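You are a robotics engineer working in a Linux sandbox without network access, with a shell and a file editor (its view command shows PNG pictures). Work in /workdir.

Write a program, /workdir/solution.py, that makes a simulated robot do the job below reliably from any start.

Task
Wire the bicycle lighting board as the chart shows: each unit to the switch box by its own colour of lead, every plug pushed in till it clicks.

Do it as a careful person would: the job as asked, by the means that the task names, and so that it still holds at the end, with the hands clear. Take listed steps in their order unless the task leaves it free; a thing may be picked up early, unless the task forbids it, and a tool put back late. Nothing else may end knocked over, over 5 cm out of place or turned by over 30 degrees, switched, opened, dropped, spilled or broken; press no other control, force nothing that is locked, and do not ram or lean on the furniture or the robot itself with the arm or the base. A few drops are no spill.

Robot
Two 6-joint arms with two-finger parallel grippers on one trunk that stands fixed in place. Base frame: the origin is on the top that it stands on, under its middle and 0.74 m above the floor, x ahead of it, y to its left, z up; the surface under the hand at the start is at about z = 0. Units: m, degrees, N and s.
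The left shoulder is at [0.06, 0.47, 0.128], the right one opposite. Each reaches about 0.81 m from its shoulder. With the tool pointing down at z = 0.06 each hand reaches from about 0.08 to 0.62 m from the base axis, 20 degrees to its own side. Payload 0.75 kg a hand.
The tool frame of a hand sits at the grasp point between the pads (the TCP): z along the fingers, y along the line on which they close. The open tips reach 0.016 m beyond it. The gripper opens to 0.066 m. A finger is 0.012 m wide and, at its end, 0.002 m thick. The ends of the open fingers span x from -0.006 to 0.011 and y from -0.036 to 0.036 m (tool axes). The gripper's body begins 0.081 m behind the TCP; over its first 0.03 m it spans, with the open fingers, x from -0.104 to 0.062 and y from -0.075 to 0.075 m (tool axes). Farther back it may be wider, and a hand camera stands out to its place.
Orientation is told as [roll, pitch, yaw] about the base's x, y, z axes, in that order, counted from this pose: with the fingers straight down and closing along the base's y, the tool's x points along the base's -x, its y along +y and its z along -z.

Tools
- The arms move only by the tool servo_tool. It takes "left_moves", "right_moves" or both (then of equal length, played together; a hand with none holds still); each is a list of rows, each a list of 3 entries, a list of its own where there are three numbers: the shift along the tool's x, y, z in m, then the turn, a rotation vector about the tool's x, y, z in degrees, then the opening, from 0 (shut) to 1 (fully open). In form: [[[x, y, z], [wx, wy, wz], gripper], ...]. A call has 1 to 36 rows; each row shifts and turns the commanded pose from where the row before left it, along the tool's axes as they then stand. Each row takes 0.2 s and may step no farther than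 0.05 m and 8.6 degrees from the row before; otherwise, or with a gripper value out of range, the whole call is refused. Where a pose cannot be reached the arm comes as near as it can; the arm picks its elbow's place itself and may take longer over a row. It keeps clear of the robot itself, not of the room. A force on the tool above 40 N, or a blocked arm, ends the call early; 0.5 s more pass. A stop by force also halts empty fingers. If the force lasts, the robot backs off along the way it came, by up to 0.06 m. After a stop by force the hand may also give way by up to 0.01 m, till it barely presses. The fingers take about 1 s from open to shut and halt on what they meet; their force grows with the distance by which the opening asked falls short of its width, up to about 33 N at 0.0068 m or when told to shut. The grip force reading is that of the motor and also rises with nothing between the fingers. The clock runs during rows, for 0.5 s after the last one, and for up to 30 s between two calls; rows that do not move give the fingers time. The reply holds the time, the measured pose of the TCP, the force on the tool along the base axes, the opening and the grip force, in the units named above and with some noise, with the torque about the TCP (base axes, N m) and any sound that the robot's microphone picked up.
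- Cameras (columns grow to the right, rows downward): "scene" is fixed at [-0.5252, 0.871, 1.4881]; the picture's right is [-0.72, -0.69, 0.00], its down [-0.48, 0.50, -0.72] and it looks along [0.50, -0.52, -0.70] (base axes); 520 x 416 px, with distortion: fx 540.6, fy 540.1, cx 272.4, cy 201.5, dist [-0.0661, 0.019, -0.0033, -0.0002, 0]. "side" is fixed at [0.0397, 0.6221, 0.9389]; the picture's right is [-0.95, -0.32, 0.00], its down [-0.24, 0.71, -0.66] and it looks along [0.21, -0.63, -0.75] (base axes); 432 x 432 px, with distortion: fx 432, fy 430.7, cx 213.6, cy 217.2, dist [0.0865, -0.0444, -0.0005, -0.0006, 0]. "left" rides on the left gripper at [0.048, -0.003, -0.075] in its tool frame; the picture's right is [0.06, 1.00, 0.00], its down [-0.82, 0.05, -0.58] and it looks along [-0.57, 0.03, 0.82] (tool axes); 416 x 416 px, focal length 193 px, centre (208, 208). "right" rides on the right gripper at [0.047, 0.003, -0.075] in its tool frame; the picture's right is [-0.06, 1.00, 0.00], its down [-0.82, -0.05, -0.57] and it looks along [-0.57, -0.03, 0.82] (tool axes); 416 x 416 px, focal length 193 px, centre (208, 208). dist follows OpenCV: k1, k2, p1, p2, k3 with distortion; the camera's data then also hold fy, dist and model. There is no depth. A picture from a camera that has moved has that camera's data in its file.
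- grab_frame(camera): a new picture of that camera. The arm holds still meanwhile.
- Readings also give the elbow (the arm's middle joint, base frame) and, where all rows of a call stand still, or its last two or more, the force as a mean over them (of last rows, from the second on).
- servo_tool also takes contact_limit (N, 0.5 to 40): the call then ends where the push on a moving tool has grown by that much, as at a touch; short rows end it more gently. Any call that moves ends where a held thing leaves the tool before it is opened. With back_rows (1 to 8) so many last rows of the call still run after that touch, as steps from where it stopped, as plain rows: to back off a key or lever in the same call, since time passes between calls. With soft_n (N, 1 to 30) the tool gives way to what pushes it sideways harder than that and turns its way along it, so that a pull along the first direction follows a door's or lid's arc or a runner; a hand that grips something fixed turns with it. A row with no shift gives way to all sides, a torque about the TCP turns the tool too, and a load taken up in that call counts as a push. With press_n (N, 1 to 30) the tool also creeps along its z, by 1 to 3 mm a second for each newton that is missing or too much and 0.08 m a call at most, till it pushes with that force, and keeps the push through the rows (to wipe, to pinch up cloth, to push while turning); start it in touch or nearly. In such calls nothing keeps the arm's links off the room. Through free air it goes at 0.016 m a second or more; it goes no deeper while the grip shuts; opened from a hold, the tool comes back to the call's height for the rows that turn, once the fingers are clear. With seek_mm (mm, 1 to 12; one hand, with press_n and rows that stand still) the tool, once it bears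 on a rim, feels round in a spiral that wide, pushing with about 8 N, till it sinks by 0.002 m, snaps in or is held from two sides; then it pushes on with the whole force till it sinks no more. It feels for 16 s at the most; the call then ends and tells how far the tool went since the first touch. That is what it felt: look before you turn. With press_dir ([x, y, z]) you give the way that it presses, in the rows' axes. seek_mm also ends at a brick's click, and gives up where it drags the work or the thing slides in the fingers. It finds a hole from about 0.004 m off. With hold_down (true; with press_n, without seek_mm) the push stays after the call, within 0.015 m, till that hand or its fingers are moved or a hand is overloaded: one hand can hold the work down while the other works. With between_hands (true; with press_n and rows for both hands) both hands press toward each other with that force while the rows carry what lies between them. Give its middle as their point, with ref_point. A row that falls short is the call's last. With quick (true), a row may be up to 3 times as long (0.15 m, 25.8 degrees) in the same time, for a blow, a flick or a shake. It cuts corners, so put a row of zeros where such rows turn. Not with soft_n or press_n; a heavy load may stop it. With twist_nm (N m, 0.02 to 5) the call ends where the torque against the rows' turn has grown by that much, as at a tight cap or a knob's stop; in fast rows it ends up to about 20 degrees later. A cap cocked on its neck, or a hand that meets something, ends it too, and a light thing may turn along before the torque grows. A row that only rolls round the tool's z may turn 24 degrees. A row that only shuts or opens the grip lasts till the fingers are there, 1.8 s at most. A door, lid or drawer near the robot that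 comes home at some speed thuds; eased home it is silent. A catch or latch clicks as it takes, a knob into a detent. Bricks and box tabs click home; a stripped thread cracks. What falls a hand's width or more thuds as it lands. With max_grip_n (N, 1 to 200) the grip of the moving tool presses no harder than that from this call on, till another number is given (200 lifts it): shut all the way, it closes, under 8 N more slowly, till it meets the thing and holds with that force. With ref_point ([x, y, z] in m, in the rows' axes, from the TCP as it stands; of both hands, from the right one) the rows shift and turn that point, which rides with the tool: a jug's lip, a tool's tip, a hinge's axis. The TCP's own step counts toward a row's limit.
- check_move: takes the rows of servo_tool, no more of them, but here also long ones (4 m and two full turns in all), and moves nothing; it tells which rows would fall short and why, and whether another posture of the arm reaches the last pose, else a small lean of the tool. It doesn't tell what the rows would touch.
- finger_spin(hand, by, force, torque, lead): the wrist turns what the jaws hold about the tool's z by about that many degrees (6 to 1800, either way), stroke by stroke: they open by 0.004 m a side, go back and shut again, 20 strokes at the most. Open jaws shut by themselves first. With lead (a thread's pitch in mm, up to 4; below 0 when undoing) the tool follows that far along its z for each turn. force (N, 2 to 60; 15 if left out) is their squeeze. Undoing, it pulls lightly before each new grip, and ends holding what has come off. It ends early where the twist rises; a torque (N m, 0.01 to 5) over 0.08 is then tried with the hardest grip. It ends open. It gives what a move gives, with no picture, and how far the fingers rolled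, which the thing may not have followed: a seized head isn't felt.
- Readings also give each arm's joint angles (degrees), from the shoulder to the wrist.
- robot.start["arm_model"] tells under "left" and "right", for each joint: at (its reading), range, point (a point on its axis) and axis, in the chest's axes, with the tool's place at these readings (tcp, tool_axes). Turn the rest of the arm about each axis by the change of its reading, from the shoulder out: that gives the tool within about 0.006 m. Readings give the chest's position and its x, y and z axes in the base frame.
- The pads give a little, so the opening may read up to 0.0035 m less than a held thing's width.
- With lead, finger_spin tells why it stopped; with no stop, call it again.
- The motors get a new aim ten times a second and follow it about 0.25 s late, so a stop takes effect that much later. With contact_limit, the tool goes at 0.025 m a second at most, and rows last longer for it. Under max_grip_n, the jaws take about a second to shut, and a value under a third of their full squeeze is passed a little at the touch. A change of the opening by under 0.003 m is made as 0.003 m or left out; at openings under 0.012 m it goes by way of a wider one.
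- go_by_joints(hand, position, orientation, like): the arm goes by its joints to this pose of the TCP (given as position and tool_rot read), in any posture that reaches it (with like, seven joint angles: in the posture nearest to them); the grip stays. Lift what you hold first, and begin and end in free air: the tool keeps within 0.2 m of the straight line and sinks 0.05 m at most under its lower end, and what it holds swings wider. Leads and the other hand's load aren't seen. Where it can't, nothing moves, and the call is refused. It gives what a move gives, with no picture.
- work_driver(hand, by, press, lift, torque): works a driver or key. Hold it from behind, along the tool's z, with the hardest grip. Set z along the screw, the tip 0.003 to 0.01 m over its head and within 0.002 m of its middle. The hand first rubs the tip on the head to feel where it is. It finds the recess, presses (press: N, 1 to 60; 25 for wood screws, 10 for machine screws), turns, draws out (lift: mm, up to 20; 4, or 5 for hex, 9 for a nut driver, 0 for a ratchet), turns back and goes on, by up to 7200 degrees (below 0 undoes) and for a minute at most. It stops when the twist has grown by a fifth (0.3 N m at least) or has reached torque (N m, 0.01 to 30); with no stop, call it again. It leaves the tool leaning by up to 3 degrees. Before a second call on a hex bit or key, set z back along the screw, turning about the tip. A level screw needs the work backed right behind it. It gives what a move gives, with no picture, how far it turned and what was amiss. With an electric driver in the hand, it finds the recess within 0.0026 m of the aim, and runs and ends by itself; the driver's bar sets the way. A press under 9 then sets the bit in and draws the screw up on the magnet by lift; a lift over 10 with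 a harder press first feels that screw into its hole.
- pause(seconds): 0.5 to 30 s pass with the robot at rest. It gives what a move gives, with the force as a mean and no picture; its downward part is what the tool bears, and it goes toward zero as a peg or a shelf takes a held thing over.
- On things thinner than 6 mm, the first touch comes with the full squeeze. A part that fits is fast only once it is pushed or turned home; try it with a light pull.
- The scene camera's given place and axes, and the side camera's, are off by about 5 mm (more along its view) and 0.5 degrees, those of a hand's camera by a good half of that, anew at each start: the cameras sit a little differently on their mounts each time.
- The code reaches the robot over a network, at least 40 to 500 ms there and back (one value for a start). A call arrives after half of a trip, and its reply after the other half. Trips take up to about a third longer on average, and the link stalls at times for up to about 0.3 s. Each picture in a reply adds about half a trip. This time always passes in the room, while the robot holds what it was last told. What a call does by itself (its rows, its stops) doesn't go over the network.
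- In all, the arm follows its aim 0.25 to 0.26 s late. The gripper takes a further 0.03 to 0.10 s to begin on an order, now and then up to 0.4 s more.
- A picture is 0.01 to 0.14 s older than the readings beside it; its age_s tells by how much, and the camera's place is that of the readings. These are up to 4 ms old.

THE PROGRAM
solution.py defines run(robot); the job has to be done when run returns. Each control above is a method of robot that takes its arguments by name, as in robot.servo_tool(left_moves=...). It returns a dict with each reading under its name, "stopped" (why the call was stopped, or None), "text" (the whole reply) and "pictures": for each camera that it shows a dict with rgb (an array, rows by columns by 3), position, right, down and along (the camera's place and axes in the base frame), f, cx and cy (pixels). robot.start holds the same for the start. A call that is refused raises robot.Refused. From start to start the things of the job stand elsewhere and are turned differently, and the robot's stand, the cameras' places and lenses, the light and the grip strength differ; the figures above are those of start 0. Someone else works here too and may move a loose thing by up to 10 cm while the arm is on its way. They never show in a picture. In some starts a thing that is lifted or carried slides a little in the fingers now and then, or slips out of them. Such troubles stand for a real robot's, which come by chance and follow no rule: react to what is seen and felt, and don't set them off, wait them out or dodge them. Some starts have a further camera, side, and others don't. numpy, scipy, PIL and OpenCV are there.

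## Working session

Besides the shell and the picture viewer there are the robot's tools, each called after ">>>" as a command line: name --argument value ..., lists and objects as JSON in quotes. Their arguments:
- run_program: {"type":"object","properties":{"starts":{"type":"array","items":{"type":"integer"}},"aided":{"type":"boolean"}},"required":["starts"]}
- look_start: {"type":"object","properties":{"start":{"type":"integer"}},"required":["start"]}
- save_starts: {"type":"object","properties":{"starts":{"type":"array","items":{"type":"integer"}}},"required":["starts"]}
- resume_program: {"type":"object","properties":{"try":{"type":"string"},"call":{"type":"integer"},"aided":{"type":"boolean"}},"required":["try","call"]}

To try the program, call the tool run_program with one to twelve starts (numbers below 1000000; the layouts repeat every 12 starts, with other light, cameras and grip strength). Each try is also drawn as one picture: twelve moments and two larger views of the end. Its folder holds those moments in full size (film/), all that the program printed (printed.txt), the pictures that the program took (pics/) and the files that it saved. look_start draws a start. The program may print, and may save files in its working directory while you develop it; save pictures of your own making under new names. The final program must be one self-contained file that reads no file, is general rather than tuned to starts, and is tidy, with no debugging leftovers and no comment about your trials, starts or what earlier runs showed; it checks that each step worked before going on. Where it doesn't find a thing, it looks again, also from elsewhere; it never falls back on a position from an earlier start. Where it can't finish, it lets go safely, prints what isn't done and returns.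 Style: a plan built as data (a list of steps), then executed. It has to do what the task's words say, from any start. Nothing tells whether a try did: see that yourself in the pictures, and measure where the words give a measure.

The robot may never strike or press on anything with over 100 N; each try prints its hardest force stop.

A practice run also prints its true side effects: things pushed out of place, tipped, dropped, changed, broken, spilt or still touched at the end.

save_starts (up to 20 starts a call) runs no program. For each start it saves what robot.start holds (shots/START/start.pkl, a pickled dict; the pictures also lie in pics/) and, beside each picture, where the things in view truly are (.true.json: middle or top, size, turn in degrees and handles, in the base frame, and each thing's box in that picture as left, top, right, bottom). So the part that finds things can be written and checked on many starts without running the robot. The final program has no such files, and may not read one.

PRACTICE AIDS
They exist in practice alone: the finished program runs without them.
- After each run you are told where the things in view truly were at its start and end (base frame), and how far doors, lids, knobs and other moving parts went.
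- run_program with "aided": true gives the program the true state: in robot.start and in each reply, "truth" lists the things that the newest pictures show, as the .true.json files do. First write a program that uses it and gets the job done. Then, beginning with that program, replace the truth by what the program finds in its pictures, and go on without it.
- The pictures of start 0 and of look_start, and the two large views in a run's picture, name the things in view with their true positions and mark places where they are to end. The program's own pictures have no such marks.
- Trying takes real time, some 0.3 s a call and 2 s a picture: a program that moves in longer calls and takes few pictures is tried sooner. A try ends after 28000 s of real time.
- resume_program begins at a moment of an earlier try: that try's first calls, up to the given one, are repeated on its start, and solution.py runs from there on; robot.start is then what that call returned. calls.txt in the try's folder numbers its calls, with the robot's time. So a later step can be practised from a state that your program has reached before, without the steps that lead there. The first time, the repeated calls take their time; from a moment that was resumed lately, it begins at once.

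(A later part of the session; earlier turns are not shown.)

>>> run_program --starts '[24000,24013,24026,24039,24052,24065,24078,24091,24104,24117,24130,24143]'

```text
start 24000: the program ran to its end; ended at 886 s after 585 calls; force stops 0; side effects: none; picture: runs/030_start24000/film.png
truly, at the start (base frame, m): blue lead middle [0.184, 0.035, 0.004]; blue plug middle [0.279, 0.079, 0.006], turned 98.0 degrees; blue plug middle [0.286, 0.015, 0.006], turned 98.0 degrees; black lead middle [0.263, 0.034, 0.003]; black plug middle [0.367, 0.021, 0.006], turned 65.0 degrees; black plug middle [0.34, -0.037, 0.006], turned 65.0 degrees; white lead middle [0.237, -0.114, 0.003]; white plug middle [0.338, -0.141, 0.006], turned 57.0 degrees; white plug middle [0.303, -0.195, 0.006], turned 57.0 degrees; yellow lead middle [0.202, -0.274, 0.003]; yellow plug middle [0.305, -0.254, 0.006], turned 83.0 degrees; yellow plug middle [0.297, -0.318, 0.006], turned 83.0 degrees; red lead middle [0.261, -0.452, 0.003]; red plug middle [0.359, -0.419, 0.006], turned 91.0 degrees; red plug middle [0.36, -0.483, 0.006], turned 91.0 degrees; thumb lever middle [0.246, 0.386, 0.056], turned to -0.0 degrees (shut 0.0, open 24.0)
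truly, at the end (base frame, m): blue lead middle [0.331, -0.301, 0.023]; blue plug middle [0.4, -0.375, 0.045], turned 90.0 degrees; blue plug middle [0.4, -0.191, 0.045], turned 91.0 degrees; black lead middle [0.309, -0.012, 0.022]; black plug middle [0.4, 0.06, 0.045], turned 91.0 degrees; black plug middle [0.4, -0.083, 0.046], turned 90.0 degrees; white lead middle [0.333, -0.342, 0.024]; white plug middle [0.4, -0.445, 0.045], turned 90.0 degrees; white plug middle [0.4, -0.227, 0.045], turned 90.0 degrees; yellow lead middle [0.309, -0.225, 0.022]; yellow plug middle [0.4, -0.155, 0.045], turned 90.0 degrees; yellow plug middle [0.4, -0.3, 0.045], turned 91.0 degrees; red lead middle [0.324, -0.051, 0.026]; red plug middle [0.4, -0.119, 0.045], turned 90.0 degrees; red plug middle [0.4, -0.015, 0.045], turned 90.0 degrees; thumb lever middle [0.246, 0.386, 0.056], turned to -0.0 degrees (shut 0.0, open 24.0)
truly, parts that move: thumb lever turns from 0 (shut) to 24 (open) degrees: -0 at the start, -0 to -0 on the way, -0 at the end

start 24013: the program ran to its end; ended at 782 s after 571 calls; force stops 0; side effects: none; picture: runs/030_start24013/film.png
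truly, at the start (base frame, m): blue lead middle [0.189, -0.001, 0.003]; blue plug middle [0.282, 0.046, 0.006], turned 99.0 degrees; blue plug middle [0.291, -0.018, 0.006], turned 99.0 degrees; black lead middle [0.186, -0.102, 0.003]; black plug middle [0.282, -0.061, 0.006], turned 99.0 degrees; black plug middle [0.287, -0.124, 0.006], turned 94.0 degrees; white lead middle [0.18, -0.195, 0.003]; white plug middle [0.273, -0.164, 0.006], turned 90.0 degrees; white plug middle [0.285, -0.226, 0.006], turned 87.0 degrees; yellow lead middle [0.233, -0.316, 0.003]; yellow plug middle [0.322, -0.261, 0.006], turned 104.0 degrees; yellow plug middle [0.337, -0.323, 0.006], turned 104.0 degrees; red lead middle [0.271, -0.404, 0.003]; red plug middle [0.374, -0.386, 0.006], turned 82.0 degrees; red plug middle [0.365, -0.449, 0.006], turned 82.0 degrees; thumb lever middle [0.246, 0.386, 0.056], turned to -0.0 degrees (shut 0.0, open 24.0)
truly, at the end (base frame, m): blue lead middle [0.329, -0.299, 0.024]; blue plug middle [0.4, -0.375, 0.046], turned 91.0 degrees; blue plug middle [0.4, -0.191, 0.046], turned 90.0 degrees; black lead middle [0.308, -0.01, 0.023]; black plug middle [0.4, 0.06, 0.045], turned 90.0 degrees; black plug middle [0.4, -0.083, 0.045], turned 90.0 degrees; white lead middle [0.33, -0.341, 0.025]; white plug middle [0.4, -0.445, 0.046], turned 90.0 degrees; white plug middle [0.4, -0.227, 0.046], turned 90.0 degrees; yellow lead middle [0.31, -0.225, 0.022]; yellow plug middle [0.4, -0.155, 0.045], turned 90.0 degrees; yellow plug middle [0.4, -0.3, 0.045], turned 90.0 degrees; red lead middle [0.319, -0.059, 0.028]; red plug middle [0.4, -0.119, 0.045], turned 90.0 degrees; red plug middle [0.4, -0.015, 0.045], turned 90.0 degrees; thumb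 lever middle [0.246, 0.386, 0.056], turned to -0.0 degrees (shut 0.0, open 24.0)
truly, parts that move: thumb lever turns from 0 (shut) to 24 (open) degrees: -0 at the start, -0 to -0 on the way, -0 at the end

start 24026: the program ran to its end; ended at 753 s after 552 calls; force stops 0; side effects: none; picture: runs/030_start24026/film.png
truly, at the start (base frame, m): blue lead middle [0.218, 0.015, 0.003]; blue plug middle [0.311, 0.061, 0.006], turned 98.0 degrees; blue plug middle [0.32, -0.002, 0.006], turned 98.0 degrees; black lead middle [0.195, -0.099, 0.003]; black plug middle [0.287, -0.048, 0.006], turned 101.0 degrees; black plug middle [0.299, -0.111, 0.006], turned 101.0 degrees; white lead middle [0.237, -0.214, 0.003]; white plug middle [0.332, -0.17, 0.006], turned 97.0 degrees; white plug middle [0.34, -0.233, 0.006], turned 97.0 degrees; yellow lead middle [0.179, -0.318, 0.003]; yellow plug middle [0.265, -0.259, 0.006], turned 107.0 degrees; yellow plug middle [0.284, -0.321, 0.006], turned 106.0 degrees; red lead middle [0.257, -0.331, 0.004]; red plug middle [0.35, -0.283, 0.006], turned 100.0 degrees; red plug middle [0.361, -0.347, 0.006], turned 100.0 degrees; bell leaflet middle [0.572, 0.37, 0.133], turned -90.0 degrees
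truly, at the end (base frame, m): blue lead middle [0.334, -0.298, 0.023]; blue plug middle [0.4, -0.375, 0.045], turned 90.0 degrees; blue plug middle [0.4, -0.191, 0.046], turned 90.0 degrees; black lead middle [0.308, -0.009, 0.023]; black plug middle [0.4, 0.06, 0.045], turned 90.0 degrees; black plug middle [0.4, -0.083, 0.045], turned 90.0 degrees; white lead middle [0.321, -0.336, 0.022]; white plug middle [0.4, -0.227, 0.045], turned 90.0 degrees; white plug middle [0.4, -0.445, 0.045], turned 90.0 degrees; yellow lead middle [0.322, -0.227, 0.029]; yellow plug middle [0.4, -0.3, 0.045], turned 90.0 degrees; yellow plug middle [0.4, -0.155, 0.045], turned 90.0 degrees; red lead middle [0.32, -0.057, 0.028]; red plug middle [0.4, -0.119, 0.045], turned 90.0 degrees; red plug middle [0.399, -0.015, 0.046], turned 90.0 degrees; bell leaflet middle [0.572, 0.37, 0.133], turned -90.0 degrees

start 24039: the program ran to its end; ended at 866 s after 637 calls; force stops 0; side effects: none; picture: runs/030_start24039/film.png
truly, at the start (base frame, m): blue lead middle [0.167, 0.05, 0.003]; blue plug middle [0.27, 0.037, 0.006], turned 65.0 degrees; blue plug middle [0.243, -0.021, 0.006], turned 65.0 degrees; black lead middle [0.268, -0.105, 0.003]; black plug middle [0.362, -0.061, 0.006], turned 97.0 degrees; black plug middle [0.37, -0.124, 0.006], turned 97.0 degrees; white lead middle [0.231, -0.206, 0.003]; white plug middle [0.324, -0.159, 0.006], turned 99.0 degrees; white plug middle [0.334, -0.222, 0.006], turned 99.0 degrees; yellow lead middle [0.193, -0.29, 0.003]; yellow plug middle [0.292, -0.256, 0.006], turned 91.0 degrees; yellow plug middle [0.293, -0.32, 0.006], turned 91.0 degrees; red lead middle [0.265, -0.331, 0.004]; red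 plug middle [0.364, -0.296, 0.006], turned 93.0 degrees; red plug middle [0.364, -0.36, 0.006], turned 94.0 degrees; bell leaflet middle [0.572, 0.37, 0.133], turned -90.0 degrees
truly, at the end (base frame, m): blue lead middle [0.325, -0.297, 0.023]; blue plug middle [0.4, -0.375, 0.045], turned 90.0 degrees; blue plug middle [0.4, -0.191, 0.045], turned 90.0 degrees; black lead middle [0.308, -0.01, 0.025]; black plug middle [0.399, 0.06, 0.046], turned 89.0 degrees; black plug middle [0.4, -0.083, 0.045], turned 90.0 degrees; white lead middle [0.333, -0.342, 0.023]; white plug middle [0.4, -0.445, 0.045], turned 90.0 degrees; white plug middle [0.4, -0.227, 0.045], turned 90.0 degrees; yellow lead middle [0.309, -0.225, 0.022]; yellow plug middle [0.4, -0.155, 0.045], turned 90.0 degrees; yellow plug middle [0.4, -0.3, 0.045], turned 90.0 degrees; red lead middle [0.318, -0.065, 0.026]; red plug middle [0.4, -0.119, 0.045], turned 90.0 degrees; red plug middle [0.4, -0.015, 0.045], turned 90.0 degrees; bell leaflet middle [0.572, 0.37, 0.133], turned -90.0 degrees

start 24052: the program ran to its end; ended at 786 s after 579 calls; force stops 0; side effects: none; picture: runs/030_start24052/film.png
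truly, at the start (base frame, m): blue lead middle [0.23, 0.018, 0.003]; blue plug middle [0.312, 0.083, 0.006], turned 111.0 degrees; blue plug middle [0.334, 0.023, 0.006], turned 111.0 degrees; black lead middle [0.182, -0.098, 0.003]; black plug middle [0.276, -0.052, 0.006], turned 98.0 degrees; black plug middle [0.285, -0.116, 0.006], turned 97.0 degrees; white lead middle [0.263, -0.162, 0.003]; white plug middle [0.367, -0.147, 0.006], turned 80.0 degrees; white plug middle [0.356, -0.21, 0.006], turned 80.0 degrees; yellow lead middle [0.177, -0.3, 0.003]; yellow plug middle [0.271, -0.255, 0.006], turned 98.0 degrees; yellow plug middle [0.279, -0.318, 0.006], turned 98.0 degrees; red lead middle [0.258, -0.385, 0.003]; red plug middle [0.359, -0.359, 0.006], turned 87.0 degrees; red plug middle [0.355, -0.423, 0.006], turned 87.0 degrees; bell leaflet middle [0.572, 0.37, 0.133], turned -90.0 degrees
truly, at the end (base frame, m): blue lead middle [0.328, -0.3, 0.024]; blue plug middle [0.4, -0.375, 0.045], turned 90.0 degrees; blue plug middle [0.4, -0.191, 0.045], turned 90.0 degrees; black lead middle [0.308, -0.009, 0.023]; black plug middle [0.4, 0.06, 0.045], turned 90.0 degrees; black plug middle [0.4, -0.083, 0.045], turned 90.0 degrees; white lead middle [0.332, -0.342, 0.023]; white plug middle [0.4, -0.445, 0.045], turned 90.0 degrees; white plug middle [0.4, -0.227, 0.045], turned 90.0 degrees; yellow lead middle [0.309, -0.224, 0.022]; yellow plug middle [0.4, -0.155, 0.045], turned 90.0 degrees; yellow plug middle [0.4, -0.3, 0.044], turned 90.0 degrees; red lead middle [0.319, -0.059, 0.028]; red plug middle [0.4, -0.119, 0.045], turned 90.0 degrees; red plug middle [0.4, -0.015, 0.046], turned 91.0 degrees; bell leaflet middle [0.572, 0.37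, 0.133], turned -90.0 degrees

start 24065: the program ran to its end; ended at 810 s after 589 calls; force stops 0; side effects: none; picture: runs/030_start24065/film.png
truly, at the start (base frame, m): blue lead middle [0.204, 0.059, 0.003]; blue plug middle [0.306, 0.041, 0.006], turned 62.0 degrees; blue plug middle [0.276, -0.016, 0.006], turned 62.0 degrees; black lead middle [0.261, -0.098, 0.003]; black plug middle [0.345, -0.036, 0.006], turned 108.0 degrees; black plug middle [0.365, -0.097, 0.006], turned 109.0 degrees; white lead middle [0.19, -0.172, 0.003]; white plug middle [0.292, -0.149, 0.006], turned 86.0 degrees; white plug middle [0.285, -0.212, 0.006], turned 83.0 degrees; yellow lead middle [0.183, -0.287, 0.003]; yellow plug middle [0.279, -0.247, 0.006], turned 95.0 degrees; yellow plug middle [0.284, -0.31, 0.006], turned 95.0 degrees; red lead middle [0.262, -0.431, 0.003]; red plug middle [0.366, -0.424, 0.006], turned 76.0 degrees; red plug middle [0.351, -0.486, 0.006], turned 76.0 degrees; bell leaflet middle [0.572, 0.37, 0.133], turned -90.0 degrees
truly, at the end (base frame, m): blue lead middle [0.328, -0.298, 0.022]; blue plug middle [0.4, -0.375, 0.044], turned 90.0 degrees; blue plug middle [0.4, -0.191, 0.045], turned 90.0 degrees; black lead middle [0.308, -0.01, 0.023]; black plug middle [0.4, 0.06, 0.045], turned 90.0 degrees; black plug middle [0.4, -0.083, 0.045], turned 90.0 degrees; white lead middle [0.332, -0.342, 0.023]; white plug middle [0.4, -0.445, 0.044], turned 89.0 degrees; white plug middle [0.4, -0.227, 0.045], turned 90.0 degrees; yellow lead middle [0.309, -0.225, 0.022]; yellow plug middle [0.4, -0.155, 0.045], turned 90.0 degrees; yellow plug middle [0.4, -0.3, 0.045], turned 90.0 degrees; red lead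 middle [0.321, -0.055, 0.026]; red plug middle [0.4, -0.119, 0.045], turned 90.0 degrees; red plug middle [0.4, -0.015, 0.045], turned 90.0 degrees; bell leaflet middle [0.572, 0.37, 0.133], turned -90.0 degrees

start 24078: the program ran to its end; ended at 1260 s after 714 calls; force stops 0; side effects: none; picture: runs/030_start24078/film.png
truly, at the start (base frame, m): blue lead middle [0.215, 0.1, 0.003]; blue plug middle [0.319, 0.093, 0.006], turned 68.0 degrees; blue plug middle [0.295, 0.033, 0.006], turned 68.0 degrees; black lead middle [0.217, -0.078, 0.003]; black plug middle [0.315, -0.043, 0.006], turned 92.0 degrees; black plug middle [0.317, -0.107, 0.006], turned 92.0 degrees; white lead middle [0.234, -0.181, 0.003]; white plug middle [0.335, -0.155, 0.006], turned 86.0 degrees; white plug middle [0.331, -0.219, 0.006], turned 86.0 degrees; yellow lead middle [0.213, -0.263, 0.003]; yellow plug middle [0.317, -0.263, 0.006], turned 72.0 degrees; yellow plug middle [0.297, -0.324, 0.006], turned 72.0 degrees; red lead middle [0.275, -0.422, 0.003]; red plug middle [0.375, -0.394, 0.006], turned 88.0 degrees; red plug middle [0.373, -0.458, 0.006], turned 88.0 degrees; thumb lever middle [0.246, 0.386, 0.056], turned to -0.0 degrees (shut 0.0, open 24.0)
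truly, at the end (base frame, m): blue lead middle [0.326, -0.297, 0.023]; blue plug middle [0.4, -0.375, 0.045], turned 90.0 degrees; blue plug middle [0.4, -0.191, 0.045], turned 90.0 degrees; black lead middle [0.312, 0.002, 0.024]; black plug middle [0.4, 0.06, 0.045], turned 91.0 degrees; black plug middle [0.4, -0.083, 0.046], turned 89.0 degrees; white lead middle [0.334, -0.343, 0.023]; white plug middle [0.4, -0.445, 0.045], turned 89.0 degrees; white plug middle [0.4, -0.227, 0.045], turned 90.0 degrees; yellow lead middle [0.309, -0.225, 0.022]; yellow plug middle [0.4, -0.155, 0.045], turned 91.0 degrees; yellow plug middle [0.4, -0.3, 0.045], turned 90.0 degrees; red lead middle [0.324, -0.055, 0.023]; red plug middle [0.4, -0.119, 0.045], turned 90.0 degrees; red plug middle [0.4, -0.015, 0.045], turned 90.0 degrees; thumb lever middle [0.246, 0.386, 0.056], turned to -0.0 degrees (shut 0.0, open 24.0)
truly, parts that move: thumb lever turns from 0 (shut) to 24 (open) degrees: -0 at the start, -0 to -0 on the way, -0 at the end

start 24091: the program ran to its end; ended at 856 s after 612 calls; force stops 0; side effects: none; picture: runs/030_start24091/film.png
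truly, at the start (base frame, m): blue lead middle [0.282, 0.092, 0.003]; blue plug middle [0.384, 0.07, 0.006], turned 60.0 degrees; blue plug middle [0.352, 0.015, 0.006], turned 60.0 degrees; black lead middle [0.241, -0.037, 0.003]; black plug middle [0.342, -0.064, 0.006], turned 57.0 degrees; black plug middle [0.307, -0.118, 0.006], turned 57.0 degrees; white lead middle [0.325, -0.191, 0.003]; white plug middle [0.424, -0.158, 0.006], turned 90.0 degrees; white plug middle [0.424, -0.222, 0.006], turned 90.0 degrees; yellow lead middle [0.215, -0.181, 0.003]; yellow plug middle [0.318, -0.193, 0.006], turned 65.0 degrees; yellow plug middle [0.291, -0.251, 0.006], turned 65.0 degrees; red lead middle [0.278, -0.404, 0.003]; red plug middle [0.383, -0.404, 0.006], turned 72.0 degrees; red plug middle [0.363, -0.465, 0.006], turned 72.0 degrees; thumb lever middle [0.296, 0.386, 0.056], turned to -0.0 degrees (shut 0.0, open 24.0)
truly, at the end (base frame, m): blue lead middle [0.373, -0.298, 0.026]; blue plug middle [0.45, -0.375, 0.045], turned 90.0 degrees; blue plug middle [0.45, -0.191, 0.045], turned 90.0 degrees; black lead middle [0.358, -0.01, 0.024]; black plug middle [0.45, 0.06, 0.045], turned 92.0 degrees; black plug middle [0.45, -0.083, 0.045], turned 90.0 degrees; white lead middle [0.389, -0.34, 0.022]; white plug middle [0.45, -0.445, 0.045], turned 90.0 degrees; white plug middle [0.45, -0.227, 0.045], turned 90.0 degrees; yellow lead middle [0.359, -0.226, 0.023]; yellow plug middle [0.45, -0.155, 0.045], turned 90.0 degrees; yellow plug middle [0.45, -0.3, 0.045], turned 90.0 degrees; red lead middle [0.371, -0.055, 0.026]; red plug middle [0.45, -0.119, 0.045], turned 90.0 degrees; red plug middle [0.45, -0.015, 0.045], turned 90.0 degrees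; thumb lever middle [0.296, 0.386, 0.056], turned to -0.0 degrees (shut 0.0, open 24.0)
truly, parts that move: thumb lever turns from 0 (shut) to 24 (open) degrees: -0 at the start, -0 to -0 on the way, -0 at the end

start 24104: the program ran to its end; ended at 930 s after 652 calls; force stops 0; side effects: none; picture: runs/030_start24104/film.png
truly, at the start (base frame, m): blue lead middle [0.133, -0.02, 0.003]; blue plug middle [0.235, -0.001, 0.006], turned 83.0 degrees; blue plug middle [0.228, -0.064, 0.006], turned 83.0 degrees; black lead middle [0.247, -0.075, 0.003]; black plug middle [0.343, -0.035, 0.006], turned 94.0 degrees; black plug middle [0.348, -0.099, 0.006], turned 94.0 degrees; white lead middle [0.265, -0.171, 0.003]; white plug middle [0.367, -0.147, 0.006], turned 85.0 degrees; white plug middle [0.362, -0.211, 0.006], turned 85.0 degrees; yellow lead middle [0.176, -0.316, 0.003]; yellow plug middle [0.259, -0.253, 0.006], turned 110.0 degrees; yellow plug middle [0.281, -0.313, 0.006], turned 110.0 degrees; red lead middle [0.255, -0.452, 0.003]; red plug middle [0.327, -0.376, 0.006], turned 118.0 degrees; red plug middle [0.358, -0.433, 0.006], turned 118.0 degrees; thumb lever middle [0.246, 0.386, 0.056], turned to -0.0 degrees (shut 0.0, open 24.0)
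truly, at the end (base frame, m): blue lead middle [0.33, -0.299, 0.023]; blue plug middle [0.4, -0.375, 0.045], turned 90.0 degrees; blue plug middle [0.4, -0.191, 0.045], turned 90.0 degrees; black lead middle [0.308, -0.01, 0.024]; black plug middle [0.399, 0.06, 0.046], turned 90.0 degrees; black plug middle [0.4, -0.083, 0.045], turned 90.0 degrees; white lead middle [0.322, -0.336, 0.024]; white plug middle [0.4, -0.227, 0.045], turned 90.0 degrees; white plug middle [0.4, -0.445, 0.045], turned 90.0 degrees; yellow lead middle [0.31, -0.224, 0.022]; yellow plug middle [0.4, -0.155, 0.045], turned 90.0 degrees; yellow plug middle [0.4, -0.3, 0.045], turned 90.0 degrees; red lead middle [0.319, -0.059, 0.028]; red plug middle [0.4, -0.119, 0.045], turned 90.0 degrees; red plug middle [0.4, -0.015, 0.045], turned 90.0 degrees; thumb lever middle [0.246, 0.386, 0.056], turned to -0.0 degrees (shut 0.0, open 24.0)
truly, parts that move: thumb lever turns from 0 (shut) to 24 (open) degrees: -0 at the start, -0 to -0 on the way, -0 at the end

start 24117: the program ran to its end; ended at 1238 s after 784 calls; force stops 0; side effects: none; picture: runs/030_start24117/film.png
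truly, at the start (base frame, m): blue lead middle [0.32, 0.067, 0.003]; blue plug middle [0.42, 0.095, 0.006], turned 88.0 degrees; blue plug middle [0.417, 0.031, 0.006], turned 88.0 degrees; black lead middle [0.268, -0.031, 0.003]; black plug middle [0.37, -0.051, 0.006], turned 61.0 degrees; black plug middle [0.339, -0.107, 0.006], turned 61.0 degrees; white lead middle [0.309, -0.17, 0.004]; white plug middle [0.409, -0.139, 0.006], turned 85.0 degrees; white plug middle [0.403, -0.203, 0.006], turned 85.0 degrees; yellow lead middle [0.25, -0.262, 0.004]; yellow plug middle [0.331, -0.195, 0.006], turned 114.0 degrees; yellow plug middle [0.353, -0.255, 0.006], turned 108.0 degrees; red lead middle [0.3, -0.323, 0.003]; red plug middle [0.404, -0.323, 0.006], turned 72.0 degrees; red plug middle [0.385, -0.384, 0.006], turned 72.0 degrees; thumb lever middle [0.296, 0.386, 0.056], turned to -0.0 degrees (shut 0.0, open 24.0)
truly, at the end (base frame, m): blue lead middle [0.372, -0.293, 0.025]; blue plug middle [0.45, -0.375, 0.045], turned 90.0 degrees; blue plug middle [0.45, -0.191, 0.045], turned 90.0 degrees; black lead middle [0.359, -0.003, 0.025]; black plug middle [0.45, 0.06, 0.045], turned 90.0 degrees; black plug middle [0.45, -0.083, 0.045], turned 90.0 degrees; white lead middle [0.387, -0.325, 0.037]; white plug middle [0.449, -0.444, 0.045], turned 88.0 degrees; white plug middle [0.45, -0.227, 0.045], turned 94.0 degrees; yellow lead middle [0.363, -0.221, 0.023]; yellow plug middle [0.45, -0.155, 0.045], turned 90.0 degrees; yellow plug middle [0.45, -0.3, 0.045], turned 92.0 degrees; red lead middle [0.369, -0.066, 0.025]; red plug middle [0.45, -0.119, 0.045], turned 89.0 degrees; red plug middle [0.45, -0.015, 0.044], turned 91.0 degrees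; thumb lever middle [0.296, 0.386, 0.056], turned to -0.0 degrees (shut 0.0, open 24.0)
truly, parts that move: thumb lever turns from 0 (shut) to 24 (open) degrees: -0 at the start, -0 to -0 on the way, -0 at the end

start 24130: the program ran to its end; ended at 881 s after 605 calls; force stops 0; side effects: none; picture: runs/030_start24130/film.png
truly, at the start (base frame, m): blue lead middle [0.161, -0.03, 0.003]; blue plug middle [0.263, -0.011, 0.006], turned 83.0 degrees; blue plug middle [0.255, -0.074, 0.006], turned 83.0 degrees; black lead middle [0.255, -0.093, 0.003]; black plug middle [0.346, -0.042, 0.006], turned 102.0 degrees; black plug middle [0.358, -0.104, 0.006], turned 100.0 degrees; white lead middle [0.253, -0.158, 0.004]; white plug middle [0.357, -0.168, 0.006], turned 70.0 degrees; white plug middle [0.333, -0.226, 0.006], turned 65.0 degrees; yellow lead middle [0.195, -0.315, 0.003]; yellow plug middle [0.295, -0.284, 0.006], turned 89.0 degrees; yellow plug middle [0.294, -0.348, 0.006], turned 89.0 degrees; red lead middle [0.261, -0.485, 0.003]; red plug middle [0.329, -0.406, 0.006], turned 122.0 degrees; red plug middle [0.362, -0.461, 0.006], turned 122.0 degrees; thumb lever middle [0.246, 0.386, 0.056], turned to -0.0 degrees (shut 0.0, open 24.0)
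truly, at the end (base frame, m): blue lead middle [0.323, -0.294, 0.024]; blue plug middle [0.4, -0.375, 0.045], turned 90.0 degrees; blue plug middle [0.4, -0.191, 0.045], turned 90.0 degrees; black lead middle [0.308, -0.009, 0.022]; black plug middle [0.4, 0.06, 0.045], turned 90.0 degrees; black plug middle [0.4, -0.083, 0.044], turned 90.0 degrees; white lead middle [0.33, -0.341, 0.025]; white plug middle [0.4, -0.445, 0.045], turned 90.0 degrees; white plug middle [0.4, -0.227, 0.045], turned 90.0 degrees; yellow lead middle [0.309, -0.225, 0.022]; yellow plug middle [0.4, -0.155, 0.045], turned 90.0 degrees; yellow plug middle [0.4, -0.3, 0.045], turned 90.0 degrees; red lead middle [0.321, -0.054, 0.025]; red plug middle [0.4, -0.119, 0.045], turned 90.0 degrees; red plug middle [0.4, -0.015, 0.044], turned 91.0 degrees; thumb lever middle [0.246, 0.386, 0.056], turned to -0.0 degrees (shut 0.0, open 24.0)
truly, parts that move: thumb lever turns from 0 (shut) to 24 (open) degrees: -0 at the start, -0 to -0 on the way, -0 at the end

start 24143: the program ran to its end; ended at 1036 s after 622 calls; force stops 0; side effects: none; picture: runs/030_start24143/film.png
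truly, at the start (base frame, m): blue lead middle [0.215, 0.017, 0.003]; blue plug middle [0.293, 0.087, 0.006], turned 114.0 degrees; blue plug middle [0.319, 0.028, 0.006], turned 114.0 degrees; black lead middle [0.244, -0.106, 0.003]; black plug middle [0.332, -0.049, 0.006], turned 105.0 degrees; black plug middle [0.348, -0.111, 0.006], turned 105.0 degrees; white lead middle [0.192, -0.184, 0.003]; white plug middle [0.293, -0.158, 0.006], turned 88.0 degrees; white plug middle [0.289, -0.222, 0.006], turned 86.0 degrees; yellow lead middle [0.273, -0.315, 0.003]; yellow plug middle [0.373, -0.284, 0.006], turned 89.0 degrees; yellow plug middle [0.372, -0.348, 0.006], turned 89.0 degrees; red lead middle [0.257, -0.468, 0.003]; red plug middle [0.351, -0.422, 0.006], turned 98.0 degrees; red plug middle [0.36, -0.485, 0.006], turned 98.0 degrees; thumb lever middle [0.246, 0.386, 0.056], turned to -0.0 degrees (shut 0.0, open 24.0)
truly, at the end (base frame, m): blue lead middle [0.326, -0.296, 0.023]; blue plug middle [0.4, -0.375, 0.045], turned 90.0 degrees; blue plug middle [0.4, -0.191, 0.045], turned 90.0 degrees; black lead middle [0.309, -0.005, 0.026]; black plug middle [0.4, 0.06, 0.045], turned 91.0 degrees; black plug middle [0.4, -0.083, 0.045], turned 89.0 degrees; white lead middle [0.333, -0.342, 0.024]; white plug middle [0.4, -0.445, 0.045], turned 90.0 degrees; white plug middle [0.4, -0.227, 0.045], turned 90.0 degrees; yellow lead middle [0.309, -0.225, 0.023]; yellow plug middle [0.4, -0.155, 0.045], turned 90.0 degrees; yellow plug middle [0.4, -0.3, 0.045], turned 89.0 degrees; red lead middle [0.323, -0.057, 0.025]; red plug middle [0.4, -0.119, 0.045], turned 90.0 degrees; red plug middle [0.4, -0.015, 0.045], turned 91.0 degrees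; thumb lever middle [0.246, 0.386, 0.056], turned to -0.0 degrees (shut 0.0, open 24.0)
truly, parts that move: thumb lever turns from 0 (shut) to 24 (open) degrees: -0 at the start, -0 to -0 on the way, -0 at the end
```

```bash
cd /workdir && python3 dev/summ.py '030_*' | head -80
```

```text
030_start24000 blareyebluwh snaps 10 19 17 17 17 19 17 17 17 15 15 | hand max x 3.1 rise 6.0 min score 0.19
030_start24013 blareyebluwh snaps 10 19 17 17 19 15 19 19 15 19 15 | hand max x 3.4 rise 5.7 min score 0.19
030_start24026 blarewhyeblu snaps 10 17 17 17 15 19 15 17 15 19 15 | hand max x 2.2 rise 5.1 min score 0.18
030_start24039 blareyebluwh snaps 10 19/19 19 17 15 19 15 15 19 19 15 | hand max x 1.9 rise 4.2 min score 0.24
030_start24052 blareyebluwh snaps 10 17 19 15 19/17 17 17 19 19 15 13 | hand max x 2.9 rise 5.8 min score 0.33
030_start24065 blareyebluwh snaps 10 19 17 17 17 17 17 17 17 17 17 | hand max x 2.1 rise 4.7 min score 0.22
     54 TROUBLE a blue plug is no longer where it was
030_start24078 reyeblublawh snaps 10 15 17 17 15 19 19 19 19/19 17 17 | hand max x 2.5 rise 4.8 min score 0.28
     136 TROUBLE a finger came down on something
030_start24091 blarewhyeblu snaps 10 19/18 19 15 17 15 15 19 15 19 17 | hand max x 3.0 rise 4.5 min score 0.21
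030_start24104 blayerebluwh snaps 10 19/19 19 17 17 15 17/15 15 15 17 17 | hand max x 2.5 rise 5.7 min score 0.20
030_start24117 rewhyeblubla snaps 11 19 19 17 19 17 17 17 15 17 19 17 | hand max x 2.6 rise 4.9 min score 0.19 [(2.5,0.01),(8.5,0.0),(11.0,0.01)]
     386 heard: pop
     401 TROUBLE a plug was pulled out
     419 TROUBLE no plug is in HORN
030_start24130 blareyebluwh snaps 10 19 15 17 17 15 17 19 13 15 15 | hand max x 2.3 rise 6.3 min score 0.19
030_start24143 reyeblublawh snaps 10 19 19 17 17 17 17 19 19 17 19 | hand max x 2.7 rise 4.3 min score 0.22
     54 TROUBLE a black plug is no longer where it was
```

```bash
cd /workdir && cat dev/final.sh && bash dev/final.sh && wc -l solution.py && awk 'length>120' solution.py | head; grep -nE "log\(|note\(|trace|open\(|pickle|import " solution.py
```

```text
#!/bin/bash
# builds the final solution.py without the logging lines
cd /workdir
cat dev/p[0-9]*_*.py | grep -vE "^\s*(log|note)\(|^\s*trace( =|\.append)" > solution.py
python3 -c "import ast;ast.parse(open('solution.py').read())"
1415 solution.py
11:from collections import Counter
12:from itertools import combinations, permutations
14:import cv2
15:import numpy as np
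16:from scipy.ndimage import maximum_filter1d
17:from scipy.spatial import cKDTree
18:from scipy.spatial.transform import Rotation
231:    cell, grey = 0.002, np.log(camera.grey() + 10)
237:    model = detail(np.log(face_shade(face_grid(ys, np.arange(0.0, 0.087, cell)))))[15:15 + len(zs)]
415:    values, basis = np.log(rgb[pixels[:, 1], pixels[:, 0]] + 1), terms(*pixels.T)
```

```bash
cd /workdir && ls runs | tail -14; ls runs/030_start24117; cat runs/030_start24117/printed.txt | head -30; ls runs/030_start24117/*.txt
```

```text
029_start123
029_start124
030_start24000
030_start24013
030_start24026
030_start24039
030_start24052
030_start24065
030_start24078
030_start24091
030_start24104
030_start24117
030_start24130
030_start24143
calls.txt
film
film.png
log.pkl
log.txt
pics
printed.txt
solution.py
runs/030_start24117/calls.txt
runs/030_start24117/log.txt
runs/030_start24117/printed.txt
```

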